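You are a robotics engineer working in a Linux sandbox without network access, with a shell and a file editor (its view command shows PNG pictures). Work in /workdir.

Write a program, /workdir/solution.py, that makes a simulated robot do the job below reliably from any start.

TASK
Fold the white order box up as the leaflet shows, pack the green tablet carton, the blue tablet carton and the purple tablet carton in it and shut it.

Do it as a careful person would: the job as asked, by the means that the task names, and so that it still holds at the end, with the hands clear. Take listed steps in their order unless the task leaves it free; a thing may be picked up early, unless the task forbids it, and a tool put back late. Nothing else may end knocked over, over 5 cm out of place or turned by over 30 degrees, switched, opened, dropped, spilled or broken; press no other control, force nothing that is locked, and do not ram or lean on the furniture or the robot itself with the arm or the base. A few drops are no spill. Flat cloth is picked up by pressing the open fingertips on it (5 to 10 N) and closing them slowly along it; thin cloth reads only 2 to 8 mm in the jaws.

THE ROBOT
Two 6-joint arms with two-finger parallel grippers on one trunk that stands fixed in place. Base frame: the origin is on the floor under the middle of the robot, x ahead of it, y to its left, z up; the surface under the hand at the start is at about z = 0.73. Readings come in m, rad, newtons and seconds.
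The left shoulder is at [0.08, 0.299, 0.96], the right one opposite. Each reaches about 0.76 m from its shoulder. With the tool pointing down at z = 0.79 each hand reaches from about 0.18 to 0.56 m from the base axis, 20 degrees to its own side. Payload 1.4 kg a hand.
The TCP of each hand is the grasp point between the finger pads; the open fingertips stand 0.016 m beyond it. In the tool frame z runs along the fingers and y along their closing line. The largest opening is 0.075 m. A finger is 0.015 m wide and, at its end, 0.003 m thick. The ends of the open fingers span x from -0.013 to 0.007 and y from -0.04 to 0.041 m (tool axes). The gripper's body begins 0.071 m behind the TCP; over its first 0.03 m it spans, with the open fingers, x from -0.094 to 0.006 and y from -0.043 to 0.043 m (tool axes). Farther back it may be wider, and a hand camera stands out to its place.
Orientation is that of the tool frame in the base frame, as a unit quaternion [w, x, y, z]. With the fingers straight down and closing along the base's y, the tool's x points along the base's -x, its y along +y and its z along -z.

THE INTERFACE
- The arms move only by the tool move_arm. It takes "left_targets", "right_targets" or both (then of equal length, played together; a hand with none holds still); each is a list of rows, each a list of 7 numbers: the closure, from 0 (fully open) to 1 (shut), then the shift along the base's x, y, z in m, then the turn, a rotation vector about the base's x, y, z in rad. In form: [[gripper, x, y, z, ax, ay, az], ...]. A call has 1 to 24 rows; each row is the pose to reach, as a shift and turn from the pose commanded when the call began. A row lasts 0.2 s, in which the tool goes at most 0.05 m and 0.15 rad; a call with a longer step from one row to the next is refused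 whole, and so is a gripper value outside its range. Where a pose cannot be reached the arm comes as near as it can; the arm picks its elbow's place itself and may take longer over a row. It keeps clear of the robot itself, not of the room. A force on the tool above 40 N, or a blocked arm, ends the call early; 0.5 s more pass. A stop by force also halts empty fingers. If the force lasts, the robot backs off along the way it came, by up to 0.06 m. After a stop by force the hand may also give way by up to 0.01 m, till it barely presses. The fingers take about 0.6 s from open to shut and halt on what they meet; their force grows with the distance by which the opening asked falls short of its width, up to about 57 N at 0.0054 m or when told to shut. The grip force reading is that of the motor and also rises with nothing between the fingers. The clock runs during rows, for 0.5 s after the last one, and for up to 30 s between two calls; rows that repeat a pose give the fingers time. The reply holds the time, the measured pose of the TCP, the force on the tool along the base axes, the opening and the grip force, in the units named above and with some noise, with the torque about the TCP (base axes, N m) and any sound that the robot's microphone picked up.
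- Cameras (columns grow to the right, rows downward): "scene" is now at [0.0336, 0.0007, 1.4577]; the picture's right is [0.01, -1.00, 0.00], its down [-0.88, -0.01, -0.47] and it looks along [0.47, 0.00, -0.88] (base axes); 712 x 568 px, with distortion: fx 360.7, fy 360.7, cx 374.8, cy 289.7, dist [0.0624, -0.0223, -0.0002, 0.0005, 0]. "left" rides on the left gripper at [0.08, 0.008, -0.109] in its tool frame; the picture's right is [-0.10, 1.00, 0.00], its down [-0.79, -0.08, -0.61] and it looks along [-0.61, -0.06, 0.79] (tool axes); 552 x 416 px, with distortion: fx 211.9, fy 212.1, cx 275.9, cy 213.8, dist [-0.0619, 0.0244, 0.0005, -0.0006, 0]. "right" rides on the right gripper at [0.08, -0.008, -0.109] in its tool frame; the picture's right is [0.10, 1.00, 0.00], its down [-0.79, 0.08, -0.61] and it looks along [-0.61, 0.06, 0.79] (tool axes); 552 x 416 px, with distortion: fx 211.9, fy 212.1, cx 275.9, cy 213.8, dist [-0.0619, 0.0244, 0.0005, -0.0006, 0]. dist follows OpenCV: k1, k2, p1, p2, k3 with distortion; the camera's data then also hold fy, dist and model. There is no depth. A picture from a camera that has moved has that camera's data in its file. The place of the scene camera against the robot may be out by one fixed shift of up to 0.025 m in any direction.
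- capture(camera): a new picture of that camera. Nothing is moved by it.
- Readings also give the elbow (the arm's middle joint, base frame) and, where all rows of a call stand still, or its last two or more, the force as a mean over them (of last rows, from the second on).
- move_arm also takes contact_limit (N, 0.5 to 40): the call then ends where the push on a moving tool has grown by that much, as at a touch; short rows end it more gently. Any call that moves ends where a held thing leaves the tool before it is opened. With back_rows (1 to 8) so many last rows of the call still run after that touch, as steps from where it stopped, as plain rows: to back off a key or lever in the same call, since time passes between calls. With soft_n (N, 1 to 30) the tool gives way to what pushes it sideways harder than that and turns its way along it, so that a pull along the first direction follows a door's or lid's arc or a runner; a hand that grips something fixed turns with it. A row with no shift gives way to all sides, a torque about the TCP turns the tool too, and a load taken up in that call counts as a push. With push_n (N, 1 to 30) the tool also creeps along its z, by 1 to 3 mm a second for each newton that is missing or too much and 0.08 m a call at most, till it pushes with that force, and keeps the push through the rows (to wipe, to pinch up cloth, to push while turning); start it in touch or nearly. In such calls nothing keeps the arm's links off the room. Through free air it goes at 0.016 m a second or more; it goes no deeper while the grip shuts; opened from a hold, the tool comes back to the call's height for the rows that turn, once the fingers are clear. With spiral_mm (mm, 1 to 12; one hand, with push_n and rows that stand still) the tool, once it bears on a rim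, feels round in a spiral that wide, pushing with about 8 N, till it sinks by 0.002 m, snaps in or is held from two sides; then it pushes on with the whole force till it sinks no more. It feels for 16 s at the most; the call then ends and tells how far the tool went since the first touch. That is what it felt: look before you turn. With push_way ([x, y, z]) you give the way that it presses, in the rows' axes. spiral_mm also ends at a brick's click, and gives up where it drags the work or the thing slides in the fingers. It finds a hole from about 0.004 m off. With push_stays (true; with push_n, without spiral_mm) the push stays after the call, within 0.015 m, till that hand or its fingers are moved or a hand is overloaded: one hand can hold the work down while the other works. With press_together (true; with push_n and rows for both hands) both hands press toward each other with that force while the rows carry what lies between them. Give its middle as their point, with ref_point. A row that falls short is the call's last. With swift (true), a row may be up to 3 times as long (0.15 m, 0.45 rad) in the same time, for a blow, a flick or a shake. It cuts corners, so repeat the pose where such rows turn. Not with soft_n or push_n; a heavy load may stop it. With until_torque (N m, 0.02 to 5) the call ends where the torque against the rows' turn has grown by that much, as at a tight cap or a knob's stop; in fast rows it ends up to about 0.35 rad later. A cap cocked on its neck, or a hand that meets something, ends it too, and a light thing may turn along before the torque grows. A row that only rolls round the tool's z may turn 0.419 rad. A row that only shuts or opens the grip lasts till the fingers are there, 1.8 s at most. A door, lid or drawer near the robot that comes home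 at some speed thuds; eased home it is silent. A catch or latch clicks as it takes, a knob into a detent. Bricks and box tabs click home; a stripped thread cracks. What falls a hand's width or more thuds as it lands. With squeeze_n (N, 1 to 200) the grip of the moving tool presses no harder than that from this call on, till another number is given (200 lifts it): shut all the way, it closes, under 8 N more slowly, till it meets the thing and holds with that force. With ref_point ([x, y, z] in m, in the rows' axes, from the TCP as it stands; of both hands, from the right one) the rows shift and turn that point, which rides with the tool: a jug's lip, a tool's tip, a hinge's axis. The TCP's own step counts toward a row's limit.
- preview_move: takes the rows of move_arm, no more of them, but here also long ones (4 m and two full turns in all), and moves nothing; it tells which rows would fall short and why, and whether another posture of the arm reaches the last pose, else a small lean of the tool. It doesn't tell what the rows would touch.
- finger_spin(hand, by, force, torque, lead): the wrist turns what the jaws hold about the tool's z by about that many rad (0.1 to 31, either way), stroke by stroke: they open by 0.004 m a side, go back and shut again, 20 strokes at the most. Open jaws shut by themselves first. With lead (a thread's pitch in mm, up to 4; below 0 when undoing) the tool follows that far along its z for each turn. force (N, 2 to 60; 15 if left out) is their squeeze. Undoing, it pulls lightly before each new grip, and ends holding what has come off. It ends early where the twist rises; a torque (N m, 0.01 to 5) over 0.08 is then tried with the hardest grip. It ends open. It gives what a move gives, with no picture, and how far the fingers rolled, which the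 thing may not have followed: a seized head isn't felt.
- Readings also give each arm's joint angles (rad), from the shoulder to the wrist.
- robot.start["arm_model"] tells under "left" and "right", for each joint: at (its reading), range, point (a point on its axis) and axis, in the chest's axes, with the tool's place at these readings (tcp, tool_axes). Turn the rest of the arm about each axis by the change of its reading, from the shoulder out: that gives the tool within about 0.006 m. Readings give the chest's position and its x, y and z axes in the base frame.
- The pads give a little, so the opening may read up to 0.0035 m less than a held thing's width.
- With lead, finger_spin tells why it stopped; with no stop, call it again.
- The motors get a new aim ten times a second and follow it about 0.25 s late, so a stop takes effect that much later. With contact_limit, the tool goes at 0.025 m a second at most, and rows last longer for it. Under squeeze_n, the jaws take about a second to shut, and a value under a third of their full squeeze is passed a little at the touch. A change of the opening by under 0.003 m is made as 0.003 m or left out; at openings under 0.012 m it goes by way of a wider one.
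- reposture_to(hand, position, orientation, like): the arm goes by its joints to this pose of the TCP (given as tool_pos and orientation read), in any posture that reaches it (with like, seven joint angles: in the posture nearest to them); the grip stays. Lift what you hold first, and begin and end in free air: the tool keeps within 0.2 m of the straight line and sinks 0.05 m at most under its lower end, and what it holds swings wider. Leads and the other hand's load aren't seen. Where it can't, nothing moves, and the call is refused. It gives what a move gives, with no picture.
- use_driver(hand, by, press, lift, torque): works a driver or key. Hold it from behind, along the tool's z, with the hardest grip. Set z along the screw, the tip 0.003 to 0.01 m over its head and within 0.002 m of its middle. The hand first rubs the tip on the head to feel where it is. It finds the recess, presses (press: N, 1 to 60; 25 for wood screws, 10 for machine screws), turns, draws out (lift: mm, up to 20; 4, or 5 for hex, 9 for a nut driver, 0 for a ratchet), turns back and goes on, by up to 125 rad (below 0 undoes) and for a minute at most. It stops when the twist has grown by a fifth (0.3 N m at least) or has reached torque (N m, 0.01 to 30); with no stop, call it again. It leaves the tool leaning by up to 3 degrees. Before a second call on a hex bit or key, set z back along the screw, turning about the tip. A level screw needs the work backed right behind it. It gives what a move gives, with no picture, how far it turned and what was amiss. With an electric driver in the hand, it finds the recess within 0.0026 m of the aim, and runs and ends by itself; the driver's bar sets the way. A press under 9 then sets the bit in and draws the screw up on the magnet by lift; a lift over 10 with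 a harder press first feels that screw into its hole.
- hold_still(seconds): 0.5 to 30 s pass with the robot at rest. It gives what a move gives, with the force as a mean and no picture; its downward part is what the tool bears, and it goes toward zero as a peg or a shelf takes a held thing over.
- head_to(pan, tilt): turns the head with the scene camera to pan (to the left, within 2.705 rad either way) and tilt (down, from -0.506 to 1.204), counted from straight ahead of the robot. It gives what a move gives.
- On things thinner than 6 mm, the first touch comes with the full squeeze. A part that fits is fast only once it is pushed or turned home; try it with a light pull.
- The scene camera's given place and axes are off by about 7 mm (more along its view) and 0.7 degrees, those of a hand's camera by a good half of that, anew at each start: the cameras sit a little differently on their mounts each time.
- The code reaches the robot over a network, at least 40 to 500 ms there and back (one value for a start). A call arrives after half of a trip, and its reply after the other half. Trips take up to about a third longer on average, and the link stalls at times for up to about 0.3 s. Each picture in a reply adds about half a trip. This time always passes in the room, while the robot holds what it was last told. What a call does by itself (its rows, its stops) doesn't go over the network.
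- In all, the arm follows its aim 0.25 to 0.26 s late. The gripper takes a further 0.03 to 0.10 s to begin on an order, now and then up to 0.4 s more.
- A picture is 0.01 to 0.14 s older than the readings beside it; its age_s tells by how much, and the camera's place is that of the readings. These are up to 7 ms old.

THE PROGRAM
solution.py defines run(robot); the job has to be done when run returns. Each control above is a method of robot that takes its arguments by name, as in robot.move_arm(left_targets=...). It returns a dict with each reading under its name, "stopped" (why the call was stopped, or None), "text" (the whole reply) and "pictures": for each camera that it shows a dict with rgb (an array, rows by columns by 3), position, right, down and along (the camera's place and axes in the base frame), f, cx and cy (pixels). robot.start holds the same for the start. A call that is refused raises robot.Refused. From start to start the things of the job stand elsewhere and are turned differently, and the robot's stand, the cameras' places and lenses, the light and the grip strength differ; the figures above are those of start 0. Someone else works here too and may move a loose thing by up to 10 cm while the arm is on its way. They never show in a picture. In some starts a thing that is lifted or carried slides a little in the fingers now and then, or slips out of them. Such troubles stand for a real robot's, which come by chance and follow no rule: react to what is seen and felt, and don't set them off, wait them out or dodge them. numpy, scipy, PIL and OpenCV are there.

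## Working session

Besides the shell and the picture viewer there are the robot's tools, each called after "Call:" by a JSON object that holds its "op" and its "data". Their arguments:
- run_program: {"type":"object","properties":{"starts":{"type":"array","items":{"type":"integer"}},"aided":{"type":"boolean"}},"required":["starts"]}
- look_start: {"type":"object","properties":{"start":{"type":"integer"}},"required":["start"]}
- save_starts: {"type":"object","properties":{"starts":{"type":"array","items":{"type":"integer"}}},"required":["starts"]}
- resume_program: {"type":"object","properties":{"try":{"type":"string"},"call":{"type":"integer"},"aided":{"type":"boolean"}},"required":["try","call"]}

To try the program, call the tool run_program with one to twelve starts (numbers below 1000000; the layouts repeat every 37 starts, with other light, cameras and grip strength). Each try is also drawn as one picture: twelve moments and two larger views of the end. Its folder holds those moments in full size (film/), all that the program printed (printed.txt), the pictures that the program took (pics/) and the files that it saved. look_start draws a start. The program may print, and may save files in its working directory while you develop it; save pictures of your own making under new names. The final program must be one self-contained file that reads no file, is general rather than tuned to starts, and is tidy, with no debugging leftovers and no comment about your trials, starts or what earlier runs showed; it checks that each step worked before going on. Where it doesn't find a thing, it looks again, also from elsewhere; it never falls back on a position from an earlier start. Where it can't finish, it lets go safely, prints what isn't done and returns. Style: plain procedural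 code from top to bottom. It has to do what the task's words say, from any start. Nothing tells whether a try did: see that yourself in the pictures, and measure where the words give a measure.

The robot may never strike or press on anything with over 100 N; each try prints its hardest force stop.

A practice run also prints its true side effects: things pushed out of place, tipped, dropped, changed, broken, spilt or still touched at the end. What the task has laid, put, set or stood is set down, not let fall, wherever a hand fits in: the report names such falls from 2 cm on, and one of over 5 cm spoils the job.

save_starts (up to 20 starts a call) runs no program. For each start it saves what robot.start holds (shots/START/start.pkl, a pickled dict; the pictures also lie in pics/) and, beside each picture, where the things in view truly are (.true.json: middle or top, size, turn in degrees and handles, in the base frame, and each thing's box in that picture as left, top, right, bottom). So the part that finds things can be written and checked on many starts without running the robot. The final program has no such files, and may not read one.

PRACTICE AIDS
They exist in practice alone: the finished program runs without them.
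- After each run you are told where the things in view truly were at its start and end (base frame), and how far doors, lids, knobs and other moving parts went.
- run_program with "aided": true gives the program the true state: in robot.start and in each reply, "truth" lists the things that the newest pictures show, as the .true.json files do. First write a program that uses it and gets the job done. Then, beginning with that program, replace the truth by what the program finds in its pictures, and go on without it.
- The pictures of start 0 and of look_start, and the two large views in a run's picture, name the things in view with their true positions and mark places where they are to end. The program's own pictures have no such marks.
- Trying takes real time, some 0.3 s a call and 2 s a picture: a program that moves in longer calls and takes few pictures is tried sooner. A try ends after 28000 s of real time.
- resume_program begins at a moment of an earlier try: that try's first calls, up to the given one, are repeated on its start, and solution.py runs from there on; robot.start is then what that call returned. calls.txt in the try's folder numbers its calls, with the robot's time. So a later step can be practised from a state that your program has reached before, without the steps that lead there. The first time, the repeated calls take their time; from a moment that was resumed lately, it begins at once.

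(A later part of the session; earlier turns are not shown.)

```bash
cd /workdir; cat c5.py
```

```text
# ---------------------------------------------------------------- folding a flap with one hand

# Card springs back, so each fold is taken further than it is to stay, and some are held there.
# crease, way outward, width (mm), the angle to fold it to, seconds to hold it, the angle that it then keeps
FLAPS = {
    'right side': ((86.5, 0), (1, 0), 40.7, 150, 8, 82),
    'left side': ((-86.5, 0), (-1, 0), 40.7, 150, 8, 82),
    'hem': ((0, -101), (0, -1), 41.2, 158, 4, 76),
    'right lid wing': ((82, 159), (1, 0), 33, 180, 0, 90),
    'left lid wing': ((-82, 159), (-1, 0), 33, 180, 0, 90),
    'lid flap': ((0, 200.6), (0, 1), 32.7, 100, 0, 56),
}
PRESS = 17.0


def flap_angle(name):
    return S.mean[BOX] @ (fold_direction(name) > 0)


def flap_frame(box, name, facing):
    (x, y), way = FLAPS[name][:2]
    return crease_frame(box, (x + 18 * facing * (name == 'hem'), y), way, facing)


def over_flap(box, name, facing):
    return straddle(flap_frame(box, name, facing), 10, 62, 0, OPEN)


def flap_outline(hand, name, facing):
    frame = flap_frame(ORIGIN, name, facing)
    return {hand: [over_flap(ORIGIN, name, facing)] + [straddle(frame, -33, 3, tilt, jaws, -1, (-4, -PRESS))
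                                                       for tilt, jaws in ((0, OPEN), (40, 55), (40, 20))]}


def flap_ways(*names):
    return [way(name, fold_flap, (hand, name, facing), flap_outline(hand, name, facing))
            for name in names for hand in HANDS for facing in (1, -1)]


def pinch_flap(hand, name, facing):
    """One stroke: the inner finger holds the card down while the outer one takes the flap's edge up.

    Tells whether the flap came high enough to be folded right over.
    """
    width, final, seconds = FLAPS[name][2:5]
    frame = flap_frame(S.mean[BOX], name, facing)
    start = max(flap_angle(name), 0)
    flat = width * sind(start) < 8
    inner = -min(69 - width * cosd(start), width + 9, 36 if name == 'hem' else 99)
    level = -2.5 if flat else 0
    go(hand, straddle(frame, inner, 11, level, OPEN, -1), free=True, squeeze_n=200)
    settle(hand)
    go(hand, straddle(frame, inner, 3, level, OPEN, -1),
       straddle(frame, inner, 3, level, OPEN, -1, (0, -PRESS), 0.1 if flat else -1), step=0.005)
    inner, height = fingertip(hand, frame, -1)
    force = (-4, -PRESS)
    path = []
    if flat:
        level = np.degrees(np.arcsin(pose(hand)[1][:, 2] @ frame.out)) - 0.3
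        path = [straddle(frame, inner, height, level, width * cosd(start) - inner, -1, force, -0.5, 7)] * 4
    depth = max(width * sind(start) - 3, 1)
    top = np.clip(np.degrees(np.arcsin(np.clip((width * sind(55) - depth) / -inner, 0, 1))), 28, 40)
    for i, tilt in enumerate(np.linspace(level, top, 7)[1:]):
        reach = -inner - (0.6 * i if flat else 0)
        lead = np.degrees(np.arcsin(min(1, (depth + reach * sind(tilt)) / width)))
        span = width * cosd(lead) + reach * cosd(tilt)
        path.append(straddle(frame, -reach, height, tilt, span, -1, force, squeeze=7 if flat else 3))
    go(hand, *path, swing=0.14, squeeze_n=22 if flat else 12)
    note('stroke', round(start), round(inner), round(height), name, 'lead', round(lead), round(opening(hand) - span))  #dev
    if lead > 50:
        over = min(final, 158)
        flush = -inner * cosd(top) + 1.5
        last = (1.5 + 1.5 * cosd(over) - inner * sind(over)) / sind(over - top)
        for jaws, squeeze in ((flush, 16), (last, 28)):
            go(hand, *[straddle(frame, inner, height, top, w, -1, force)
                       for w in np.linspace(opening(hand), jaws, 2 + int(abs(opening(hand) - jaws) / 4))[1:]], squeeze_n=squeeze)
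        note('closed', name, round(opening(hand)), round(jaws))  #dev
        if final > over:
            last = max(last, 18)
            go(hand, *[straddle(frame, inner, height, np.degrees(np.arcsin(3 / last)), last, -1, (0, -PRESS), 0.2)] * 2)
            note('flattened', name)  #dev
            go(hand, straddle(frame, inner, height, top, last, -1, (0, -PRESS)))
        if seconds:
            wait(seconds)
    inner = fingertip(hand, frame, -1)[0]
    go(hand, *[straddle(frame, inner, height, top, w, -1, (0, -PRESS)) for w in np.linspace(opening(hand), OPEN, 5)[1:]],
       straddle(frame, inner, height, 10, OPEN, -1, (0, -PRESS)), squeeze_n=200)
    inner = fingertip(hand, frame, -1)[0]
    go(hand, straddle(frame, inner, height, 10, OPEN, -1), straddle(frame, inner, 25, 10, OPEN, -1))
    return lead > 50


def fold_flap(hand, name, facing):
    keeps = FLAPS[name][5]
    approach(hand, over_flap(S.mean[BOX], name, facing), {name: (0, 105)} if name in S.tried else None)
    S.tried.add(name)
    for _ in range(5):
        try:
            over = pinch_flap(hand, name, facing)
        except Halted:
            over = False
            let_go(hand)
        loosen(0.006, 2)
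        go(hand, over_flap(S.mean[BOX], name, facing), free=True)
        see_box(hand, {name: (0, 105 if over else min(flap_angle(name) + 45, 105))})
        if over and flap_angle(name) > keeps - 17:
            return True
        if ease(flap_outline(hand, name, facing), S.mean[:3]) < ENOUGH:
            break
    return False


# ---------------------------------------------------------------- the ears

def ear_name(end, which):
    return ('right ' if which > 0 else 'left ') + ('back' if end > 0 else 'front') + ' ear'


def ear_pose(box, end, which, fold, z=3, press=0, wide=0):
    """One fingertip is the pivot on the flat card while the other is behind the ear (end: 1 back, which: 1 right)."""
    pivot = np.array([which * 35, end * 83])
    behind = 1.5 + 4 * (fold > 60) + wide
    push = np.array([which * (86.5 - 34 * sind(fold) + behind * cosd(fold)), end * (53.3 + 34 * cosd(fold) + behind * sind(fold))])
    span = np.linalg.norm(push - pivot)
    way = about(UP, which * end * np.degrees(np.arcsin(6 / span)))[:2, :2] @ (push - pivot) / span
    frame = crease_frame(box, pivot, way, -which * end)
    return straddle(frame, 0, z, 5 if fold < 20 else 3, min(np.sqrt(span ** 2 - 36), OPEN), -1, (0, -press))


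def ear_ways():
    return [way(ear_name(end, which), fold_ear, (hand, end, which),
                {hand: [ear_pose(ORIGIN, end, which, 0, 55, wide=25)] + [ear_pose(ORIGIN, end, which, fold, 3, 14) for fold in (0, 90, 160)]})
            for end in (1, -1) for which in (1, -1) for hand in HANDS]


def fold_ear(hand, end, which):
    name = ear_name(end, which)
    side = PANELS[name][0]
    approach(hand, ear_pose(S.mean[BOX], end, which, 0, 55, wide=25), {name: (0, 105)} if name in S.tried else None)
    S.tried.add(name)
    S.done.discard('upright ' + side)
    box = S.mean[:3].copy()
    go(hand, ear_pose(box, end, which, 0, 55, wide=25), ear_pose(box, end, which, 0, 11, wide=25), free=True)
    go(hand, ear_pose(box, end, which, 0, wide=25), ear_pose(box, end, which, 0, 3, 14, wide=25), step=0.005)
    for fold in (0, 30, 60, 90, 120, 140, 160):
        go(hand, ear_pose(box, end, which, fold - 15, 3, 14), ear_pose(box, end, which, fold, 3, 14), step=0.005, swing=0.06)
    note('swept', name, side)  #dev
    go(hand, *[ear_pose(box, end, which, fold, 3, 14) for fold in (140, 120, 100, 80)], ear_pose(box, end, which, 70),
       ear_pose(box, end, which, 70, 55), ear_pose(box, end, which, 0, 55, wide=25))
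    loosen(0.003, 1.5)
    expect(FOLD[side], 68, 6)
    see_box(hand, {name: (0, 105)})
    return angle(name) > 68


def upright_ways():
    """Sweeping the ears leaves the sides leaning outward; a grip on each sets it upright again."""
    return [way('upright ' + name, slide_box, (hand, name, facing), grip_outline(hand, name, facing))
            for name in ('right side', 'left side') for hand in HANDS for facing in (1, -1)]


# ---------------------------------------------------------------- the front, with one hand holding the floor down

def hold_path(box, side):
    """The way of the holding hand from the back onto the floor; its camera is at that side (1 right)."""
    frame = crease_frame(box, (15 * side, 0), (0, 1), -side)
    return [straddle(frame, r, z, -35, 0, force=(0, -push)) for r, z, push in ((45, 60, 0), (27, 14, 0), (25, 4, 0), (25, 4, PRESS))]


def hold_down(hand, path_at):
    """Set the shut fingers down along the path that path_at gives for the box, and leave them pressing."""
    approach(hand, changed(path_at(S.mean[BOX])[0], jaws=OPEN))
    path = path_at(S.mean[BOX])
    go(hand, path[0], path[0], path[1], free=True)
    go(hand, *path[2:], step=0.005)
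    loosen(0.002, 0.7)
    return path


def front_frame(box, side):
    return crease_frame(box, (12 * side, -56.5), (0, -1), side)


def raise_pose(box, side, fold, jaws, back=20, pull=0):
    """The jaws round the standing hem, `back` mm from its foot, with the front wall folded by so much."""
    tilt = -20 + 0.55 * fold
    return straddle(front_frame(box, side), 41 * cosd(fold) - back * sind(tilt), 1.5 + 41 * sind(fold) + back * cosd(tilt),
                    tilt, jaws, force=(-pull * sind(fold), pull * cosd(fold)))


def tuck_path(box, side):
    """The outer finger pushes the front wall upright while the inner one rolls the hem down inside it."""
    frame = front_frame(box, side)
    return [straddle(frame, r, z, tilt, jaws, 1, force, bears) for r, z, tilt, jaws, bears, *force in (
        (82, 50, -60, OPEN, 0, 0, 0), (80, 17, -60, 45, 0, 0, 0), (45, 16, -60, 45, -1, -2, 0), (26, 17, -60, 45, -1, -3, 0),
        (14, 20, -60, 45, 0.5, -5, 1), (5, 22, -59, 45, 1, -7, 0), (4.5, 22, -45, 44, 0, -5, -2), (4.5, 22, -30, 39, -1, -2, -6),
        (4.5, 22, -14, 33, -1, -2, -9), (4, 21, 0, 26, -1, -4, -6), (4, 10, 0, 33, 0, -2, -5), (4, 3, 0, 38, 0, -2, -10))]


def follow(hand, path, exact=0):
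    """Go through the waypoints one by one, each time adding to the next what the soft arm lacked at the last.

    The first `exact` of them are gone to again while the hand is more than a few millimetres off.
    """
    offset = np.zeros(3)
    for i, w in enumerate(path):
        for _ in range(3 if i < exact else 1):
            go(hand, changed(w, p=w.p + offset), step=0.012)
            short = w.p - pose(hand)[0]
            offset = np.clip(offset + 0.45 * short, -0.012, 0.012)
            if np.linalg.norm(short) < 0.0035:
                break
            S.last_q[hand] = read_joints(hand)
        note(i, (short @ about(UP, S.mean[2]) * 1000).round(), round(opening(hand)), 'front wall', 'wall top', 'inner wall')  #dev


def raise_front(hand, side):
    """Crease the front wall by lifting it by its hem."""
    approach(hand, raise_pose(S.mean[BOX], side, 0, OPEN, 70))
    box = S.mean[:3].copy()
    go(hand, raise_pose(box, side, 0, 45, 70), raise_pose(box, side, 0, 45), free=True)
    fold = 30 * (1 < grip(hand, raise_pose(box, side, 0, 0), 40) < 8)
    if fold:
        follow(hand, [raise_pose(box, side, up, 0, pull=4.5) for up in (20, 45, 65)])
    go(hand, raise_pose(box, side, fold, 0), *[raise_pose(box, side, fold, 45)] * 3, raise_pose(box, side, fold, OPEN, 70), squeeze_n=200)
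    expect(FOLD['front wall'], fold, 5)


def tuck_front(hand, side):
    """Roll the hem over the ears and squeeze the double wall until its tabs drop into their slots."""
    approach(hand, tuck_path(S.mean[BOX], side)[0], {'front wall': (0, 70)})
    path, frame = tuck_path(S.mean[BOX], side), front_frame(S.mean[BOX], side)
    go(hand, path[0], changed(path[0], jaws=45), path[1], free=True)
    follow(hand, path[1:], 6)
    clicks = S.clicks
    go(hand, *[straddle(frame, 3, 4, 0, 10, 1, (-1, -2), 0, 10)] * 3, squeeze_n=45)
    wait(1)
    thickness, last = opening(hand), S.aim[hand]
    go(hand, *[raised(last, 0, jaws=30)] * 3, raised(last, 0.06, jaws=30), raised(last, 0.06, jaws=OPEN), squeeze_n=200)
    note('squeezed', round(thickness, 1), 'clicks', S.clicks - clicks)  #dev
    return thickness < 11.5


def front_ways():
    return [way('front', fold_front, (holder, side),
                {holder: hold_path(ORIGIN, side)[::3],
                 other(holder): [raise_pose(ORIGIN, side, fold, 45, 70) for fold in (0, 65)] + tuck_path(ORIGIN, side)[1::2]}, 90 + 90 * side)
            for holder, side in (('right', 1), ('left', -1))]


def fold_front(holder, side):
    worker = other(holder)
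    path = hold_down(holder, lambda box: hold_path(box, side))
    if angle('front wall') < 20:
        raise_front(worker, side)
    locked = angle('front wall') >= 20 and tuck_front(worker, side)
    if angle('front wall') >= 20:
        for name, value in zip(('front wall', 'wall top', 'inner wall'), (89, 84, 96) if locked else (52, 76, 35)):
            expect(FOLD[name], value, 2 if locked else 10)
    for name in ('right side', 'left side', 'right front ear', 'left front ear') * locked:
        expect(FOLD[name], 89, 1)
    see_box(worker, {'front wall': (45 * locked, 92)})
    go(holder, *path[2::-1], raised(path[0], 0.04))
    loosen(0.003, 1)
    return locked and angle('front wall') > 78


# ---------------------------------------------------------------- the lid, with one hand holding the box down

def weigh_path(box, side):
    """The way of the holding hand over the front wall onto the middle carton."""
    frame = crease_frame(box, (10 * side, -10), (0, -1), side)
    return [straddle(frame, back * sind(40), 20 + back * cosd(40) + up, -40, 0, force=(0, -push))
            for back, up, push in ((70, 12, 0), (2, 8, 0), (0, 0, 0), (0, 0, 13))]


def stop_path(box, side):
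    """The way of the holding hand onto the top of the front wall."""
    frame = crease_frame(box, (22 * side, -52), (0, -1), side)
    return [straddle(frame, r, z, -55, 0, force=(0, -push)) for r, z, push in ((30, 75, 0), (0, 53, 0), (0, 46, 0), (0, 46, 16))]


def wing_pose(box, side, fold, jaws, above=0, pull=0):
    """The jaws round a standing wing (1 right), with the back wall folded by so much."""
    frame = crease_frame(box, (side * 81, 56.5 + 104 * cosd(fold) - 21 * sind(fold)), (side, 0), side)
    w = straddle(frame, 0, 104 * sind(fold) + 21 * cosd(fold) - 10 + above, 0, jaws)
    return waypoint(w.p, w.R, jaws, pull * (cosd(fold) * UP - sind(fold) * frame.along), ORIGIN)


def on_lid(fold, far, off=0):
    """The point `far` mm along the lid's outside and `off` mm from it, in the plane across the back wall's foot.

    `fold` is the angle of lid and back wall together.
    """
    wall, off = min(fold, 90), off + 1.5
    return np.array([41 * cosd(wall) + far * cosd(fold) + off * sind(fold), 1.5 + 41 * sind(wall) + far * sind(fold) - off * cosd(fold)])


def on_flap(fold, bend, far):
    return on_lid(fold, 103, -1.5) + [far * cosd(fold + bend) + 1.5 * sind(fold + bend), far * sind(fold + bend) - 1.5 * cosd(fold + bend)]


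def lid_frame(box, side):
    return crease_frame(box, (0, 56.5), (0, 1), -side)


def against(fold, push):
    return -push * sind(fold), push * cosd(fold)


def scoop_pose(box, side, fold, push=0, off=0, far=72):
    """The open jaws round the lid's ridge, the outer fingertip behind the lid."""
    return straddle(lid_frame(box, side), *on_lid(fold, far, off), np.interp(fold, (45, 90, 120), (-58, -45, -42)), 70, 1,
                    against(fold + np.interp(fold, (60, 100), (0, 25)), push))


def ridge_pose(box, side, fold, bend, push, pinch, far, deep):
    """One fingertip pushes behind the lid's ridge, `far` mm along it, and the other `deep` mm down the flap."""
    rear = on_lid(fold, far)
    line = rear - on_flap(fold, bend, deep)
    return straddle(lid_frame(box, side), *rear, np.degrees(np.arctan2(line[1], line[0])), np.linalg.norm(line), 1,
                    np.add(against(fold, push), against(fold + bend, pinch)), 0)


def press_pose(box, side, fold, push, off=0):
    return straddle(lid_frame(box, side), *on_lid(fold, 50, off), -18, OPEN, 1, against(fold, push))


def lid_ways():
    return [way('lid', shut_lid, (holder, side),
                {holder: weigh_path(ORIGIN, side)[::3] + stop_path(ORIGIN, side)[::3],
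                 other(holder): [wing_pose(ORIGIN, side, fold, 30, 30) for fold in (0, 40, 72)]
                 + [scoop_pose(ORIGIN, side, 33, 0, 12, 130), scoop_pose(ORIGIN, side, 33), scoop_pose(ORIGIN, side, 100, 3),
                    ridge_pose(ORIGIN, side, 123, 56, 2, 2, 70, 14), ridge_pose(ORIGIN, side, 156, 104, 5, 7, 50, 21),
                    press_pose(ORIGIN, side, 180, 14)]}, 90 + 90 * side)
            for holder, side in (('left', 1), ('right', -1))]


def lift_lid(hand, side):
    """Crease the back wall by lifting the lid by one wing, so that a finger fits under it."""
    approach(hand, wing_pose(S.mean[BOX], side, 0, OPEN, 50))
    box = S.mean[:3].copy()
    go(hand, wing_pose(box, side, 0, 30, 50), wing_pose(box, side, 0, 30), free=True)
    fold = 40 * (1 < grip(hand, wing_pose(box, side, 0, 0), 20) < 8)
    if fold:
        go(hand, *[wing_pose(box, side, up, 0, pull=2.5) for up in range(12, 73, 12)])
        wait(6)
        go(hand, wing_pose(box, side, 55, 0), wing_pose(box, side, fold, 0))
    go(hand, *[wing_pose(box, side, fold, 30)] * 3, wing_pose(box, side, fold, 30, 50), wing_pose(box, side, fold, OPEN, 50), squeeze_n=200)
    see_box(hand, {'back wall': (0, 70)})


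def shut_lid(holder, side):
    worker = other(holder)
    weigh = hold_down(holder, lambda box: weigh_path(box, side))
    for _ in range(2):
        if angle('back wall') < 22:
            lift_lid(worker, side)
    box, fold, bend = S.mean[:3].copy(), angle('back wall'), FLAPS['lid flap'][5]
    if fold < 22:
        raise Halted
    travel(worker, scoop_pose(box, side, fold, 0, 12, 130))
    go(worker, scoop_pose(box, side, fold, 0, 10), free=True)
    go(worker, *[scoop_pose(box, side, up, 2 if up < 110 else 3) for up in range(50, 121, 10)],
       *[ridge_pose(box, side, up, bend, 2, 2, 70, 14) for up in (122, 123)])
    note('over', lid_truth())  #dev

    # With the ridge between the worker's fingers the box stays put while the holder moves to the front wall.
    stop = stop_path(box, side)
    go(holder, weigh[2])
    go(holder, raised(weigh[0], -0.007), *stop[:2], free=True)
    go(holder, *stop[2:], step=0.005)
    go(worker, ridge_pose(box, side, 135, bend, 2, 1.5, 70, 16), ridge_pose(box, side, 146, bend, 2, 1, 50, 20))
    note('ready', lid_truth())  #dev
    for step in ((148, 75, 3, 4, 50, 21), (150, 92, 4, 6, 50, 21), (156, 104, 5, 7, 50, 21), (162, 104, 6, 7, 50, 19), (169, 102, 6, 7, 50, 16)):
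        go(worker, ridge_pose(box, side, *step), step=0.008)
        note(step[0], lid_truth())  #dev
    go(worker, ridge_pose(box, side, 171, 90, 9, 0, 50, 8), press_pose(box, side, 174, 10))
    go(holder, stop[2], stop[0])
    go(worker, press_pose(box, side, 180, 14))
    wait(8)
    note('pressed', lid_truth())  #dev
    go(worker, press_pose(box, side, 180, 0), press_pose(box, side, 180, 0, 70))
    for name, value in (('back wall', 87), ('lid', 95), ('lid flap', 83)):
        expect(FOLD[name], value, 3)
    loosen(0.006, 2)
    go(holder, changed(raised(stop[0], 0.02), jaws=OPEN))
    rest(worker)
    note('shut', lid_truth())  #dev
    look(picture(holder))
    return True
```

```bash
cd /workdir; cat c6.py dev.py mk.py mock.py lg.sh l2.sh
```

```text
# ---------------------------------------------------------------- handling the cartons

STATION = np.array([0.39, 0])      # about where both hands can work on the box
PLACES_INSIDE = (-50, 0, 50)


def carton_grip(place, facing, z, jaws):
    return straddle(crease_frame(place, (0, 0), (0, 1), facing), 0, z, 0, jaws)


def carton_outline(hand, facing, place=ORIGIN):
    return {hand: [carton_grip(place, facing, z, 60) for z in (6, 62)]}


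def grip_ease(hand, places):
    """For each place, how well the hand takes a carton there, and the facing for that."""
    values = np.array([ease(carton_outline(hand, facing), places) for facing in (1, -1)])
    return values.max(0), 1 - 2 * values.argmax(0)


def take_from_memory(name):
    """Where a carton lies; it is looked for if that isn't known. From here on it no longer counts as being in the way."""
    if name in S.cartons:
        return S.cartons.pop(name)
    for view in side_views():
        place = find_carton(view, name, np.array([0.4, 0, 0]), 0.6)
        if place is not None:
            return place
    raise Stuck(f"the {name} carton can't be seen")


def see_carton(hand, name, place, goal):
    """Bring the hand to the goal near a carton and find the carton from there."""
    travel(hand, goal)
    view = picture(hand)
    seen = find_carton(view, name, place, 0.03, 30)
    if seen is None:
        seen = find_carton(view, name, place, 0.14)
    note('carton', name, 'q%.2f' % S.quality, seen is not None and carton_error(name, seen))  #dev
    if seen is None:
        raise Moved
    return seen


def free_table(places, box):
    """How far a carton at each of the places would be from the table's edge, the box and other things."""
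    points = np.concatenate([places[..., :2], 0 * places[..., :1] + TABLE], -1)
    things = np.minimum(look_up(S.room, points), carton_distance(points)) - 0.05
    from_box = look_up(ndimage.distance_transform_edt(~covered_by(panel_corners(S.mean[BOX]))) * CELL, points) - 0.045
    return np.minimum(np.minimum(things, look_up(S.footing, points) - 0.045), from_box if box else 1)


def table_places(turns):
    return np.stack(np.meshgrid(np.arange(0.19, 0.6, 0.015), np.arange(-0.6, 0.6, 0.015), turns), -1).reshape(-1, 3)


def draw_nearer(name, place):
    """Drag a carton that no hand can grip to where one can."""
    goals = table_places([place[2]])
    ways_there = np.linspace(place, goals, 12)[2:]
    cost = np.linalg.norm(goals - place, axis=1) + 2 * np.maximum(-free_table(ways_there, True), 0).mean(0) * 10
    top = on_box(place, 0, 0, CARTON_TOP * 1000)
    hand = max(HANDS, key=lambda hand: drag_ease(hand, top[None]))
    cost += 0.1 * lack(grip_ease(hand, goals)[0]) + (free_table(goals, False) < 0)
    if cost.min() > 1 or drag_ease(hand, top[None]) < 0.05:
        raise Stuck(f"the {name} carton is out of reach")
    goal = goals[cost.argmin()]
    note('draw', name, hand, goal.round(2), round(cost.min(), 2))  #dev
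    rest(other(hand))
    seen = see_carton(hand, name, place, over_point(hand, top))
    if apart(seen, place) < 0.04:
        drag(hand, np.array([on_box(p, 0, 0, CARTON_TOP * 1000) for p in np.linspace(seen, goal, 8)]))
        seen = see_carton(hand, name, np.r_[goal[:2], seen[2]], S.aim[hand])
    S.cartons[name] = seen
    raise Moved


def carry(hand, name, place, facing, goal):
    """Pick a carton up and carry it to the goal waypoint, no higher than what lies on the way makes it go."""
    rest(other(hand))
    seen = see_carton(hand, name, place, carton_grip(place, facing, 62, OPEN))
    if apart(seen, place) > 0.035:
        S.cartons[name] = seen
        raise Moved
    go(hand, carton_grip(seen, facing, 62, 60), carton_grip(seen, facing, 25, 60), free=True)
    settle(hand)
    go(hand, carton_grip(seen, facing, 6 + 3 * over_box(seen), 60))
    if not 34 < grip(hand, S.aim[hand], 25) < 44:
        raise Halted
    start = changed(raised(S.aim[hand], 0.018), jaws=0)
    p, R = joint_route(hand, *(joints_for(hand, w.p, w.R) for w in (start, goal)))
    things = box_points(S.mean[BOX])
    things = np.vstack([things, [on_box(c, x, 0, 20) for c in S.cartons.values() for x in (-25, 25)] or things])
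    below = ((np.linalg.norm(p[:, None, :2] - things[:, :2], axis=-1) < 0.075) * (things[:, 2] - TABLE)).max(1)
    p[:, 2] = TABLE + TIP[2] + np.maximum(ndimage.maximum_filter1d(below, 3) + 0.016, 0.024)
    go(hand, start, *[changed(start, p=p, R=R) for p, R in zip(p, R)], changed(goal, jaws=0), free=True)
    if opening(hand) < 30:
        raise Halted


def set_down(hand, place, facing, z):
    go(hand, carton_grip(place, facing, z + 18, 0), free=True)
    settle(hand)
    go(hand, carton_grip(place, facing, z + 4, 0), step=0.008)
    go(hand, *[carton_grip(place, facing, z + 4, 46)] * 3, carton_grip(place, facing, 62, 46), carton_grip(place, facing, 62, OPEN), squeeze_n=200)


def out_of_the_way(places):
    """How far places are from where the blank lies and where it will be turned about."""
    return np.minimum(np.minimum(*(np.linalg.norm(places[..., :2] - centre, axis=-1) for centre in (STATION, S.mean[:2]))), 0.37)


def park(name):
    """Move a carton one step toward a spot where it isn't in the way of the folding; tells whether it may stay."""
    place = take_from_memory(name)
    spots = table_places(np.arange(0, 180, 30))
    spots = spots[free_table(spots, False) > 0]
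    eases = {hand: grip_ease(hand, spots)[0] for hand in HANDS}
    worth = {hand: out_of_the_way(spots) - 0.03 * lack(eases[hand]) - (free_table(spots, True) < 0) for hand in HANDS}
    takers = [hand for hand in HANDS if grip_ease(hand, place)[0] > ENOUGH - 0.02]
    best = max(HANDS, key=lambda hand: min(worth[hand].max(), 0.29) + 0.03 * (hand in takers))
    note('park', name, round(out_of_the_way(place), 2), takers, {h: round(worth[h].max(), 2) for h in HANDS})  #dev
    if out_of_the_way(place) > min(worth[best].max() - 0.03, 0.3) or not takers and np.linalg.norm(place[:2] - STATION) > 0.2:
        S.cartons[name] = place
        return True
    if not takers:
        draw_nearer(name, place)
    hand = best if best in takers else takers[0]
    spot = spots[(worth[hand] if hand == best else np.minimum(*eases.values())).argmax()]
    facing = grip_ease(hand, place)[1][0]
    spot[2] += 180 * (grip_ease(hand, spot)[1][0] != facing)
    note('to', hand, spot.round(2))  #dev
    carry(hand, name, place, facing, carton_grip(spot, facing, 26, 0))
    set_down(hand, spot, facing, 3 * over_box(spot))
    S.cartons[name] = see_carton(hand, name, spot, S.aim[hand])
    return hand == best


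def place_inside(box, x, end):
    return np.r_[on_box(box, x, 2, 0)[:2], box[2] + 90 * end]


def lies_inside(place):
    x, y, degrees = in_box_frame(place)
    return abs(x) < 63 and abs(y - 2) < 17 and abs(abs(degrees) - 90) < 15


def pack(name):
    """Move a carton one step toward its place in the box; tells whether it is seen to lie there."""
    place = take_from_memory(name)
    if not lies_inside(place):
        facings = {hand: facing[0] for hand in HANDS for value, facing in [grip_ease(hand, place)] if value > ENOUGH - 0.02}
        if not facings:
            draw_nearer(name, place)
        S.cartons[name] = place
        hand, x, end = bring([way(name + ' carton', None, (hand, x, end), carton_outline(hand, facings[hand], place_inside(ORIGIN, x, end)))
                              for hand in facings for x in PLACES_INSIDE if x not in S.packed for end in (1, -1)]).arguments
        carry(hand, name, S.cartons.pop(name), facings[hand], carton_grip(place_inside(S.mean[BOX], x, end), facings[hand], 58, 0))
        look(picture(hand))
        place = place_inside(S.mean[BOX], x, end)
        go(hand, carton_grip(place, facings[hand], 58, 0), free=True)
        set_down(hand, place, facings[hand], 3)
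        look(picture(hand))
        place = see_carton(hand, name, place, S.aim[hand])
    if not lies_inside(place):
        S.cartons[name] = place
        return False
    S.packed.add(min(PLACES_INSIDE, key=lambda x: abs(x - in_box_frame(place)[0])))
    return True


def for_each_carton(step):
    for name in BANDS:
        for _ in range(10):
            try:
                if step(name):
                    break
            except Moved:
                pass
            except Halted:
                let_go_of_all()
        else:
            raise Stuck(f"the {name} carton couldn't be moved")


# ---------------------------------------------------------------- the job

def wake(robot):
    S.robot, S.reply = robot, robot.start
    S.mean, S.cov = np.zeros(47), np.zeros((47, 47))
    S.done, S.tried, S.packed, S.cartons, S.clicks = set(), set(), set(), {}, 0
    S.room, S.footing = np.ones((2, 2, 2)), np.ones((2, 2))
    expect(slice(0, 3), [0.4, 0, 0], [0.3, 0.3, 180])
    expect(SCENE, 0, [0.012] * 3 + [0.009] * 3)
    S.sent, S.aim, S.last_q, S.heading, S.lag, S.lag_cov, S.mount, S.mount_score, S.mount_looks = ({} for _ in range(9))
    for hand in HANDS:
        # The joints may be off by degrees, but in such a way that the TCP is off by millimetres only.
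        J = pose_for(hand, joints_for(hand, SHOULDER[hand] * [6, 0.4, 0.85], DOWN))[2][:3]
        information = np.diag(np.radians([1, 2.5, 2.5, 2.5, 1.8, 3.5]) ** -2) + J.T @ J / 0.005 ** 2
        lasting = slice(ARM[hand].start, ARM[hand].start + 6)
        S.cov[lasting, lasting] = np.linalg.inv(information)
        S.aim[hand] = waypoint(UP, DOWN, min(opening(hand), OPEN))
        forget_aim(hand)
        S.heading[hand] = np.zeros(6)
        S.lag[hand] = np.array([[0, friction] for friction in (0.004, 0.02, 0.014, 0.018, 0.012, 0.012)])
        S.lag_cov[hand] = np.array([np.diag([0.004, 0.005]) ** 2] * 6)
        S.mount_score[hand], S.mount_looks[hand] = np.zeros(len(MOUNT_SHIFTS)), 0


def get_bearings():
    """Find the box, the cartons and the free table, with all three cameras agreeing on where they are."""
    rest(*HANDS)
    S.reply = S.robot.head_to(pan=0, tilt=1.05)
    for calibrated in (False, True):
        view = look(picture('scene')) if calibrated else None
        view = view or find_box()
        places = {name: find_carton(view, name, np.array([0.45, 0, 0]), 0.5) for name in BANDS}
        S.cartons = {name: place for name, place in places.items() if place is not None}
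        survey(view)
        for hand in HANDS * (not calibrated):
            points = np.array([on_box(S.mean[BOX], 0, y, 20) for y in (-30, 20, 70, 120)])
            travel(hand, over_point(hand, points[drag_ease(hand, points).argmax()]))
            look(picture(hand))
            rest(hand)


def stages():
    return [get_bearings, lambda: for_each_carton(park), lambda: work_through(flap_ways('right side', 'left side')),
            lambda: work_through(ear_ways()), lambda: work_through(flap_ways('hem') + upright_ways()), lambda: work_through(front_ways()),
            lambda: work_through(flap_ways('right lid wing', 'left lid wing', 'lid flap')), lambda: for_each_carton(pack),
            lambda: work_through(lid_ways()), lambda: rest(*HANDS)]


import sys, pickle, time, traceback, zlib
np.set_printoptions(precision=4,suppress=True,linewidth=200,legacy='1.25')
OUT=open('log.txt','w'); LOG=[]; TRUTH={}; RESUME=None; UNTIL=99; SIMT=2400
#RES
AB=dict(zip(NAMES[1:],'Rs Ls Rfe Lfe Rbe Lbe fw wt iw bw lid Rw Lw fl'.split()))
def log(*a): print(*a,file=OUT,flush=True)
def tr(n): return tr('wall top')+tr('inner wall') if n=='hem' else round(TRUTH[n]['now']) if n in TRUTH else 0
def tangles(): return ' '.join(f'{a}{tr(n)}' for n,a in AB.items() if abs(tr(n))>1)
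def note(*a): log('     ',*[f'{AB.get(x,x)}={tr(x)}' if isinstance(x,str) and (x in AB or x=='hem') else x for x in a])
def lid_truth():
    if not TRUTH: return ''
    S.robot.capture(camera='scene'); b=TRUTH['box']
    return ' '.join(f'{a}{tr(n)}' for n,a in AB.items() if a in('bw','lid','fl'))+' %s'%np.r_[(b['centre'][:2]-S.mean[:2])@about(UP,S.mean[2])[:2,:2]*1000,b['tilt']].round()
def carton_error(name,p):
    t=TRUTH.get(name+' tablet carton'); return np.r_[(p[:2]-t['centre'][:2])*1000,wrap(p[2]-t['yaw']),t['foot_top_z'][1]*1000-747].round() if t else p.round(3)
def snap(): return zlib.compress(pickle.dumps({k:({h:np.float16(x-x.max()) for h,x in v.items()} if k=='mount_score' else np.float16(np.minimum(v,.2)) if k=='room' else v) for k,v in vars(S).items() if k not in('robot','reply')}))
def mark(tag): LOG.append(dict(what='mark',tag=tag,t=S.reply['t'],call=S.robot.n,snap=snap(),truth=dict(TRUTH))); log('== MARK',tag,'call',S.robot.n,'t',round(S.reply['t']),S.mean[:3].round(2),tangles())
class Spy:
    def __init__(s,r): s.r=r; s.start=r.start; s.Refused=r.Refused; s.n=0; s.last=None; s.take(r.start)
    def take(s,r):
        for t in r.get('truth') or []: TRUTH[t['name'].replace('white order box','').strip() or 'box']=t
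    def __getattr__(s,name):
        def call(**k):
            if S.reply['t']>SIMT and not getattr(Spy,'late',0): Spy.late=1; raise KeyboardInterrupt('time')
            r=getattr(s.r,name)(**k); s.n+=1; s.take(r)
            LOG.append(dict(what=name,call=s.n,args=k,tr={n:tr(n) for n in AB},box=TRUTH.get('box'),**{a:b for a,b in r.items() if a not in('pictures','truth')}))
            if name=='capture': LOG[-1]['pic']={a:b for a,b in r['pictures'][k['camera']].items() if a!='rgb'}
            if name=='move_arm':
                extra=[l[:150] for l in r['text'].split('\n') if not l.startswith(('stops so far','stopped','t:','left_','right_','chest','head','left joints','right joints'))]
                msg=((r['stopped'] or '')[:90],extra)
                if (msg[0] or extra) and str(msg)[:50]!=s.last: log('   !!',s.n,[f.name for f in traceback.extract_stack() if f.name not in('call','move','go')][-1],*msg)
                s.last=str(msg)[:50]
            return r
        return call
_cf=command_for
def command_for(hand,w):
    q=joints_for(hand,w.p,w.R)-joint_error(hand)
    if joint_margin(q)<-.03 and getattr(Spy,'warned',-99)<S.robot.n-15: Spy.warned=S.robot.n; log('   RANGE',S.robot.n,hand,q.round(2))
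    return _cf(hand,w)
_look=look
def look(view,*a,**k):
    pre=(S.mean.copy(),S.cov.copy()); v0={x:getattr(view,x) for x in('at','R','pivot','link','camera')}; v=_look(view,*a,**k); b=TRUTH.get('box')
    err='' if not b else '%s'%np.r_[(S.mean[:2]-b['centre'][:2])*1000,wrap(S.mean[2]-b['yaw'])].round(); un=a[0] if a and a[0] else {}
    log('  look',S.robot.n,view.camera[0],'q%.2f'%S.quality,err or S.mean[:3].round(3),' '.join(f'{s}{angle(n):.0f}'+(f'/{tr(n)}' if b else '') for n,s in AB.items() if n in un or ('hem' in un and s in('wt','iw')) or (b and abs(angle(n)-tr(n))>7)))
    LOG.append(dict(what='look',call=S.robot.n,a=a,k=k,pre=pre,post=S.mean.copy(),q=S.quality,view0=v0,view=v and {x:getattr(v,x) for x in('at','R','pivot')},truth=dict(TRUTH)))
    return v
_fc=find_carton
def find_carton(view,*a):
    r=_fc(view,*a); LOG.append(dict(what='carton',call=S.robot.n,a=a,view={x:getattr(view,x) for x in('at','R','pivot','camera')},box=S.mean[BOX].copy(),r=r,q=S.quality,truth=dict(TRUTH))); return r
def run(robot):
    wake(Spy(robot)); first=0
    if RESUME:
        d=pickle.loads(zlib.decompress(RESUME[0])); d['mount_score']={h:np.float64(x) for h,x in d['mount_score'].items()}; d['room']=np.float32(d['room']); vars(S).update(d); S.robot.n=RESUME[1]; TRUTH.update({**RESUME[2],**TRUTH}); first=RESUME[3]+1
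    try:
        for i,f in enumerate(stages()):
            if first<=i<=UNTIL: f(); mark(i)
    except BaseException: log('Error '+' < '.join(f'{f.name}:{f.lineno}' for f in traceback.extract_tb(sys.exc_info()[2])[::-1][:6])+' '+repr(sys.exc_info()[1])[:200])
    finally: log('END',S.reply['t'],tangles()); pickle.dump(LOG,open('log.pkl','wb'))
import sys,pickle,py_compile,glob
# mk.py UNTIL SIMT [try stage] -> builds solution.py (dev); with try+stage embeds the state at that mark and prints the call number
s=''.join(open(f).read() for f in sorted(glob.glob('c[0-9].py'))+['dev.py']).replace('UNTIL=99; SIMT=2400',f'UNTIL={sys.argv[1]}; SIMT={sys.argv[2]}')
if len(sys.argv)>3:
    d=glob.glob('runs/'+sys.argv[3])[0]; m=[r for r in pickle.load(open(d+'/log.pkl','rb')) if r['what']=='mark' and r['tag']==int(sys.argv[4])][-1]
    s=s.replace('#RES','RESUME='+repr((m['snap'],m['call'],m['truth'],m['tag']))); print('resume',d,'call',m['call'],'t',m['t'],[l.strip()[:60] for l in open(d+'/calls.txt') if l.split()[0].strip(':.')==str(m['call'])])
open('solution.py','w').write(s); py_compile.compile('solution.py',doraise=True)
# mock.py RUNDIR [stage] : kinematic dry run of solution.py from that run's mark (vision replaced by guesses); stage -1 = from the start with run 058's picture
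import sys,pickle,json,glob,os,time,numpy as np,geo
from types import SimpleNamespace as NS
from scipy.spatial.transform import Rotation as Rot
d=os.path.abspath(glob.glob('runs/'+sys.argv[1])[0]); stage=int(sys.argv[2]); n=int(d.split('start')[1])%37; st=pickle.load(open(f'shots/{n}/start.pkl','rb')); L=pickle.load(open(d+'/log.pkl','rb'))
tr=[r for r in L if r['what']=='look'][-1 if stage<0 else 0]['truth']
if stage>=0:
    m=[r for r in L if r['what']=='mark' and r['tag']==stage][-1]; st.update([r for r in L if r.get('call')==m['call'] and 'left_tool_pos' in r or r['what'] in('move_arm','hold_still') and r['call']<=m['call']][-1]); st['t']=0
class Robot:
    class Refused(Exception): pass
    start=st; r=dict(st); calls=0; held=dict(left=0,right=0)
    def move_arm(s,**k):
        S=G['S']; s.r=dict(s.r,stopped=None,text='t:'); s.calls+=1
        for h in('left','right'):
            rows=k.get(h+'_targets')
            if not rows: continue
            A=np.vstack([np.zeros(7),rows]); assert len(rows)<=24 and A[:,0].min()>=0 and A[:,0].max()<=1 and np.isfinite(A).all()
            assert np.linalg.norm(np.diff(A[:,1:4],axis=0),axis=1).max()<=.05,'long step'
            assert (Rot.from_rotvec(A[1:,4:])*Rot.from_rotvec(A[:-1,4:]).inv()).magnitude().max()<=.15,'long turn'
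            q=S.last_q[h]; p,R=G['pose_for'](h,q)[:2]
            if G['joint_margin'](q)<0.02: G['log']('MOCK out of range',h,q.round(2),[f.name for f in G['traceback'].extract_stack()][-6:-3])
            if .075*(1-A[-1,0])>s.held[h]: s.held[h]=0
            s.r[h+'_tool_pos']=list(p); s.r[h+'_orientation']=list(np.roll(Rot.from_matrix(R).as_quat(),1)); s.r[h+'_grip_width']=max(s.held[h],.075*(1-A[-1,0])); n=len(rows)
        s.r['t']=round(s.r['t']+n*.2+.7,1); return s.r
    def capture(s,camera): return dict(pictures=st['pictures'])
    def hold_still(s,seconds): s.r=dict(s.r,t=s.r['t']+seconds); return s.r
    def head_to(s,**k): return s.r
def fake(view,unsure=None,reach=.03,turns=None):
    S=G['S']; S.quality=1
    if reach>.2: b=tr['box']; S.mean[:3]=[*b['centre'][:2],b['yaw']]
    for name,(lo,hi) in (unsure or {}).items():
        d=G['fold_direction'](name); now=S.mean[:17]@(d>0); to=G['FLAPS'][name][5] if name in G['FLAPS'] and hi==105 else 88 if 'ear' in name or lo>40 else 30
        S.mean[:17]+=d*(to-now)
    return view
def carton(view,name,place,reach,swing=0):
    G['S'].quality=1; t=tr.get(name+' tablet carton'); return place if reach<.2 else t and np.r_[t['centre'][:2],t['yaw']]
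def grip(h,w,f):
    R.held[h]=.0386 if f==25 else .0025; G['go'](h,G['changed'](w,jaws=0)); return R.held[h]*1000
def survey(view):
    r=[r for r in L if r['what']=='picture'][-1]; v=G['changed'](G['develop'](geo.loadpic(sorted(glob.glob(d+'/pics/*scene.png'))[-1])),**r['view']); real(v)
    S=G['S']; S.room[G['GROUND'][...,1]<-.44]=.1
os.makedirs('/tmp/mock/'+str(n),exist_ok=True); os.chdir('/tmp/mock/'+str(n)); G={}; exec(compile(open('/workdir/solution.py').read(),'solution.py','exec'),G); real=G['survey']
G.update(_look=fake,picture=lambda c:NS(at=0,R=0,pivot=0,link=0,camera=c),_fc=carton,grip=grip,survey=survey,UNTIL=99,SIMT=9999,lid_truth=lambda:'',RESUME=(m['snap'],0,{},stage) if stage>=0 else None)
t0=time.time(); R=Robot(); G['run'](R); t=open('log.txt').read()
print(os.path.basename(d),'ERR' if 'Error' in t else 'ok',t.count('MOCK')+t.count('RANGE'),'warn',t.count(' leg '),'legs',R.calls,'calls',round(R.r['t']),'s cpu',round(time.time()-t0))
keys=sys.argv[3].split(',') if len(sys.argv)>3 else ['MOCK','Error','RANGE','tight']
print('|'.join([' '.join(l.split())[:200] for l in t.split('\n') if any(k in l for k in keys)])[:3500])
#!/bin/bash
# lg.sh runprefix [maxchars] [exclude regex]
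for d in runs/$1*; do echo "## $d"; grep -Ev "${3:-down}" $d/log.txt | cut -c1-130 | sed 's/ side//; s/^ *//; s/stopped in row//; s/the force on the tool passed its limit.*/FORCE/; s/; the comman.*//; s/  */ /g' | tr '\n' '|' | tail -c ${2:-3000}; echo; done
#!/bin/bash
./lg.sh "$@" | sed 's/Rs[89][0-9/]* Ls[89][0-9/]* //g; s/Rfe[0-9/]* Lfe[0-9/]* //g; s/Rw[89]. Lw[89]. //g; s/fw89 //g; s/Rbe[0-9/]* Lbe[0-9/]* //g' | tr '|' '\n'
```

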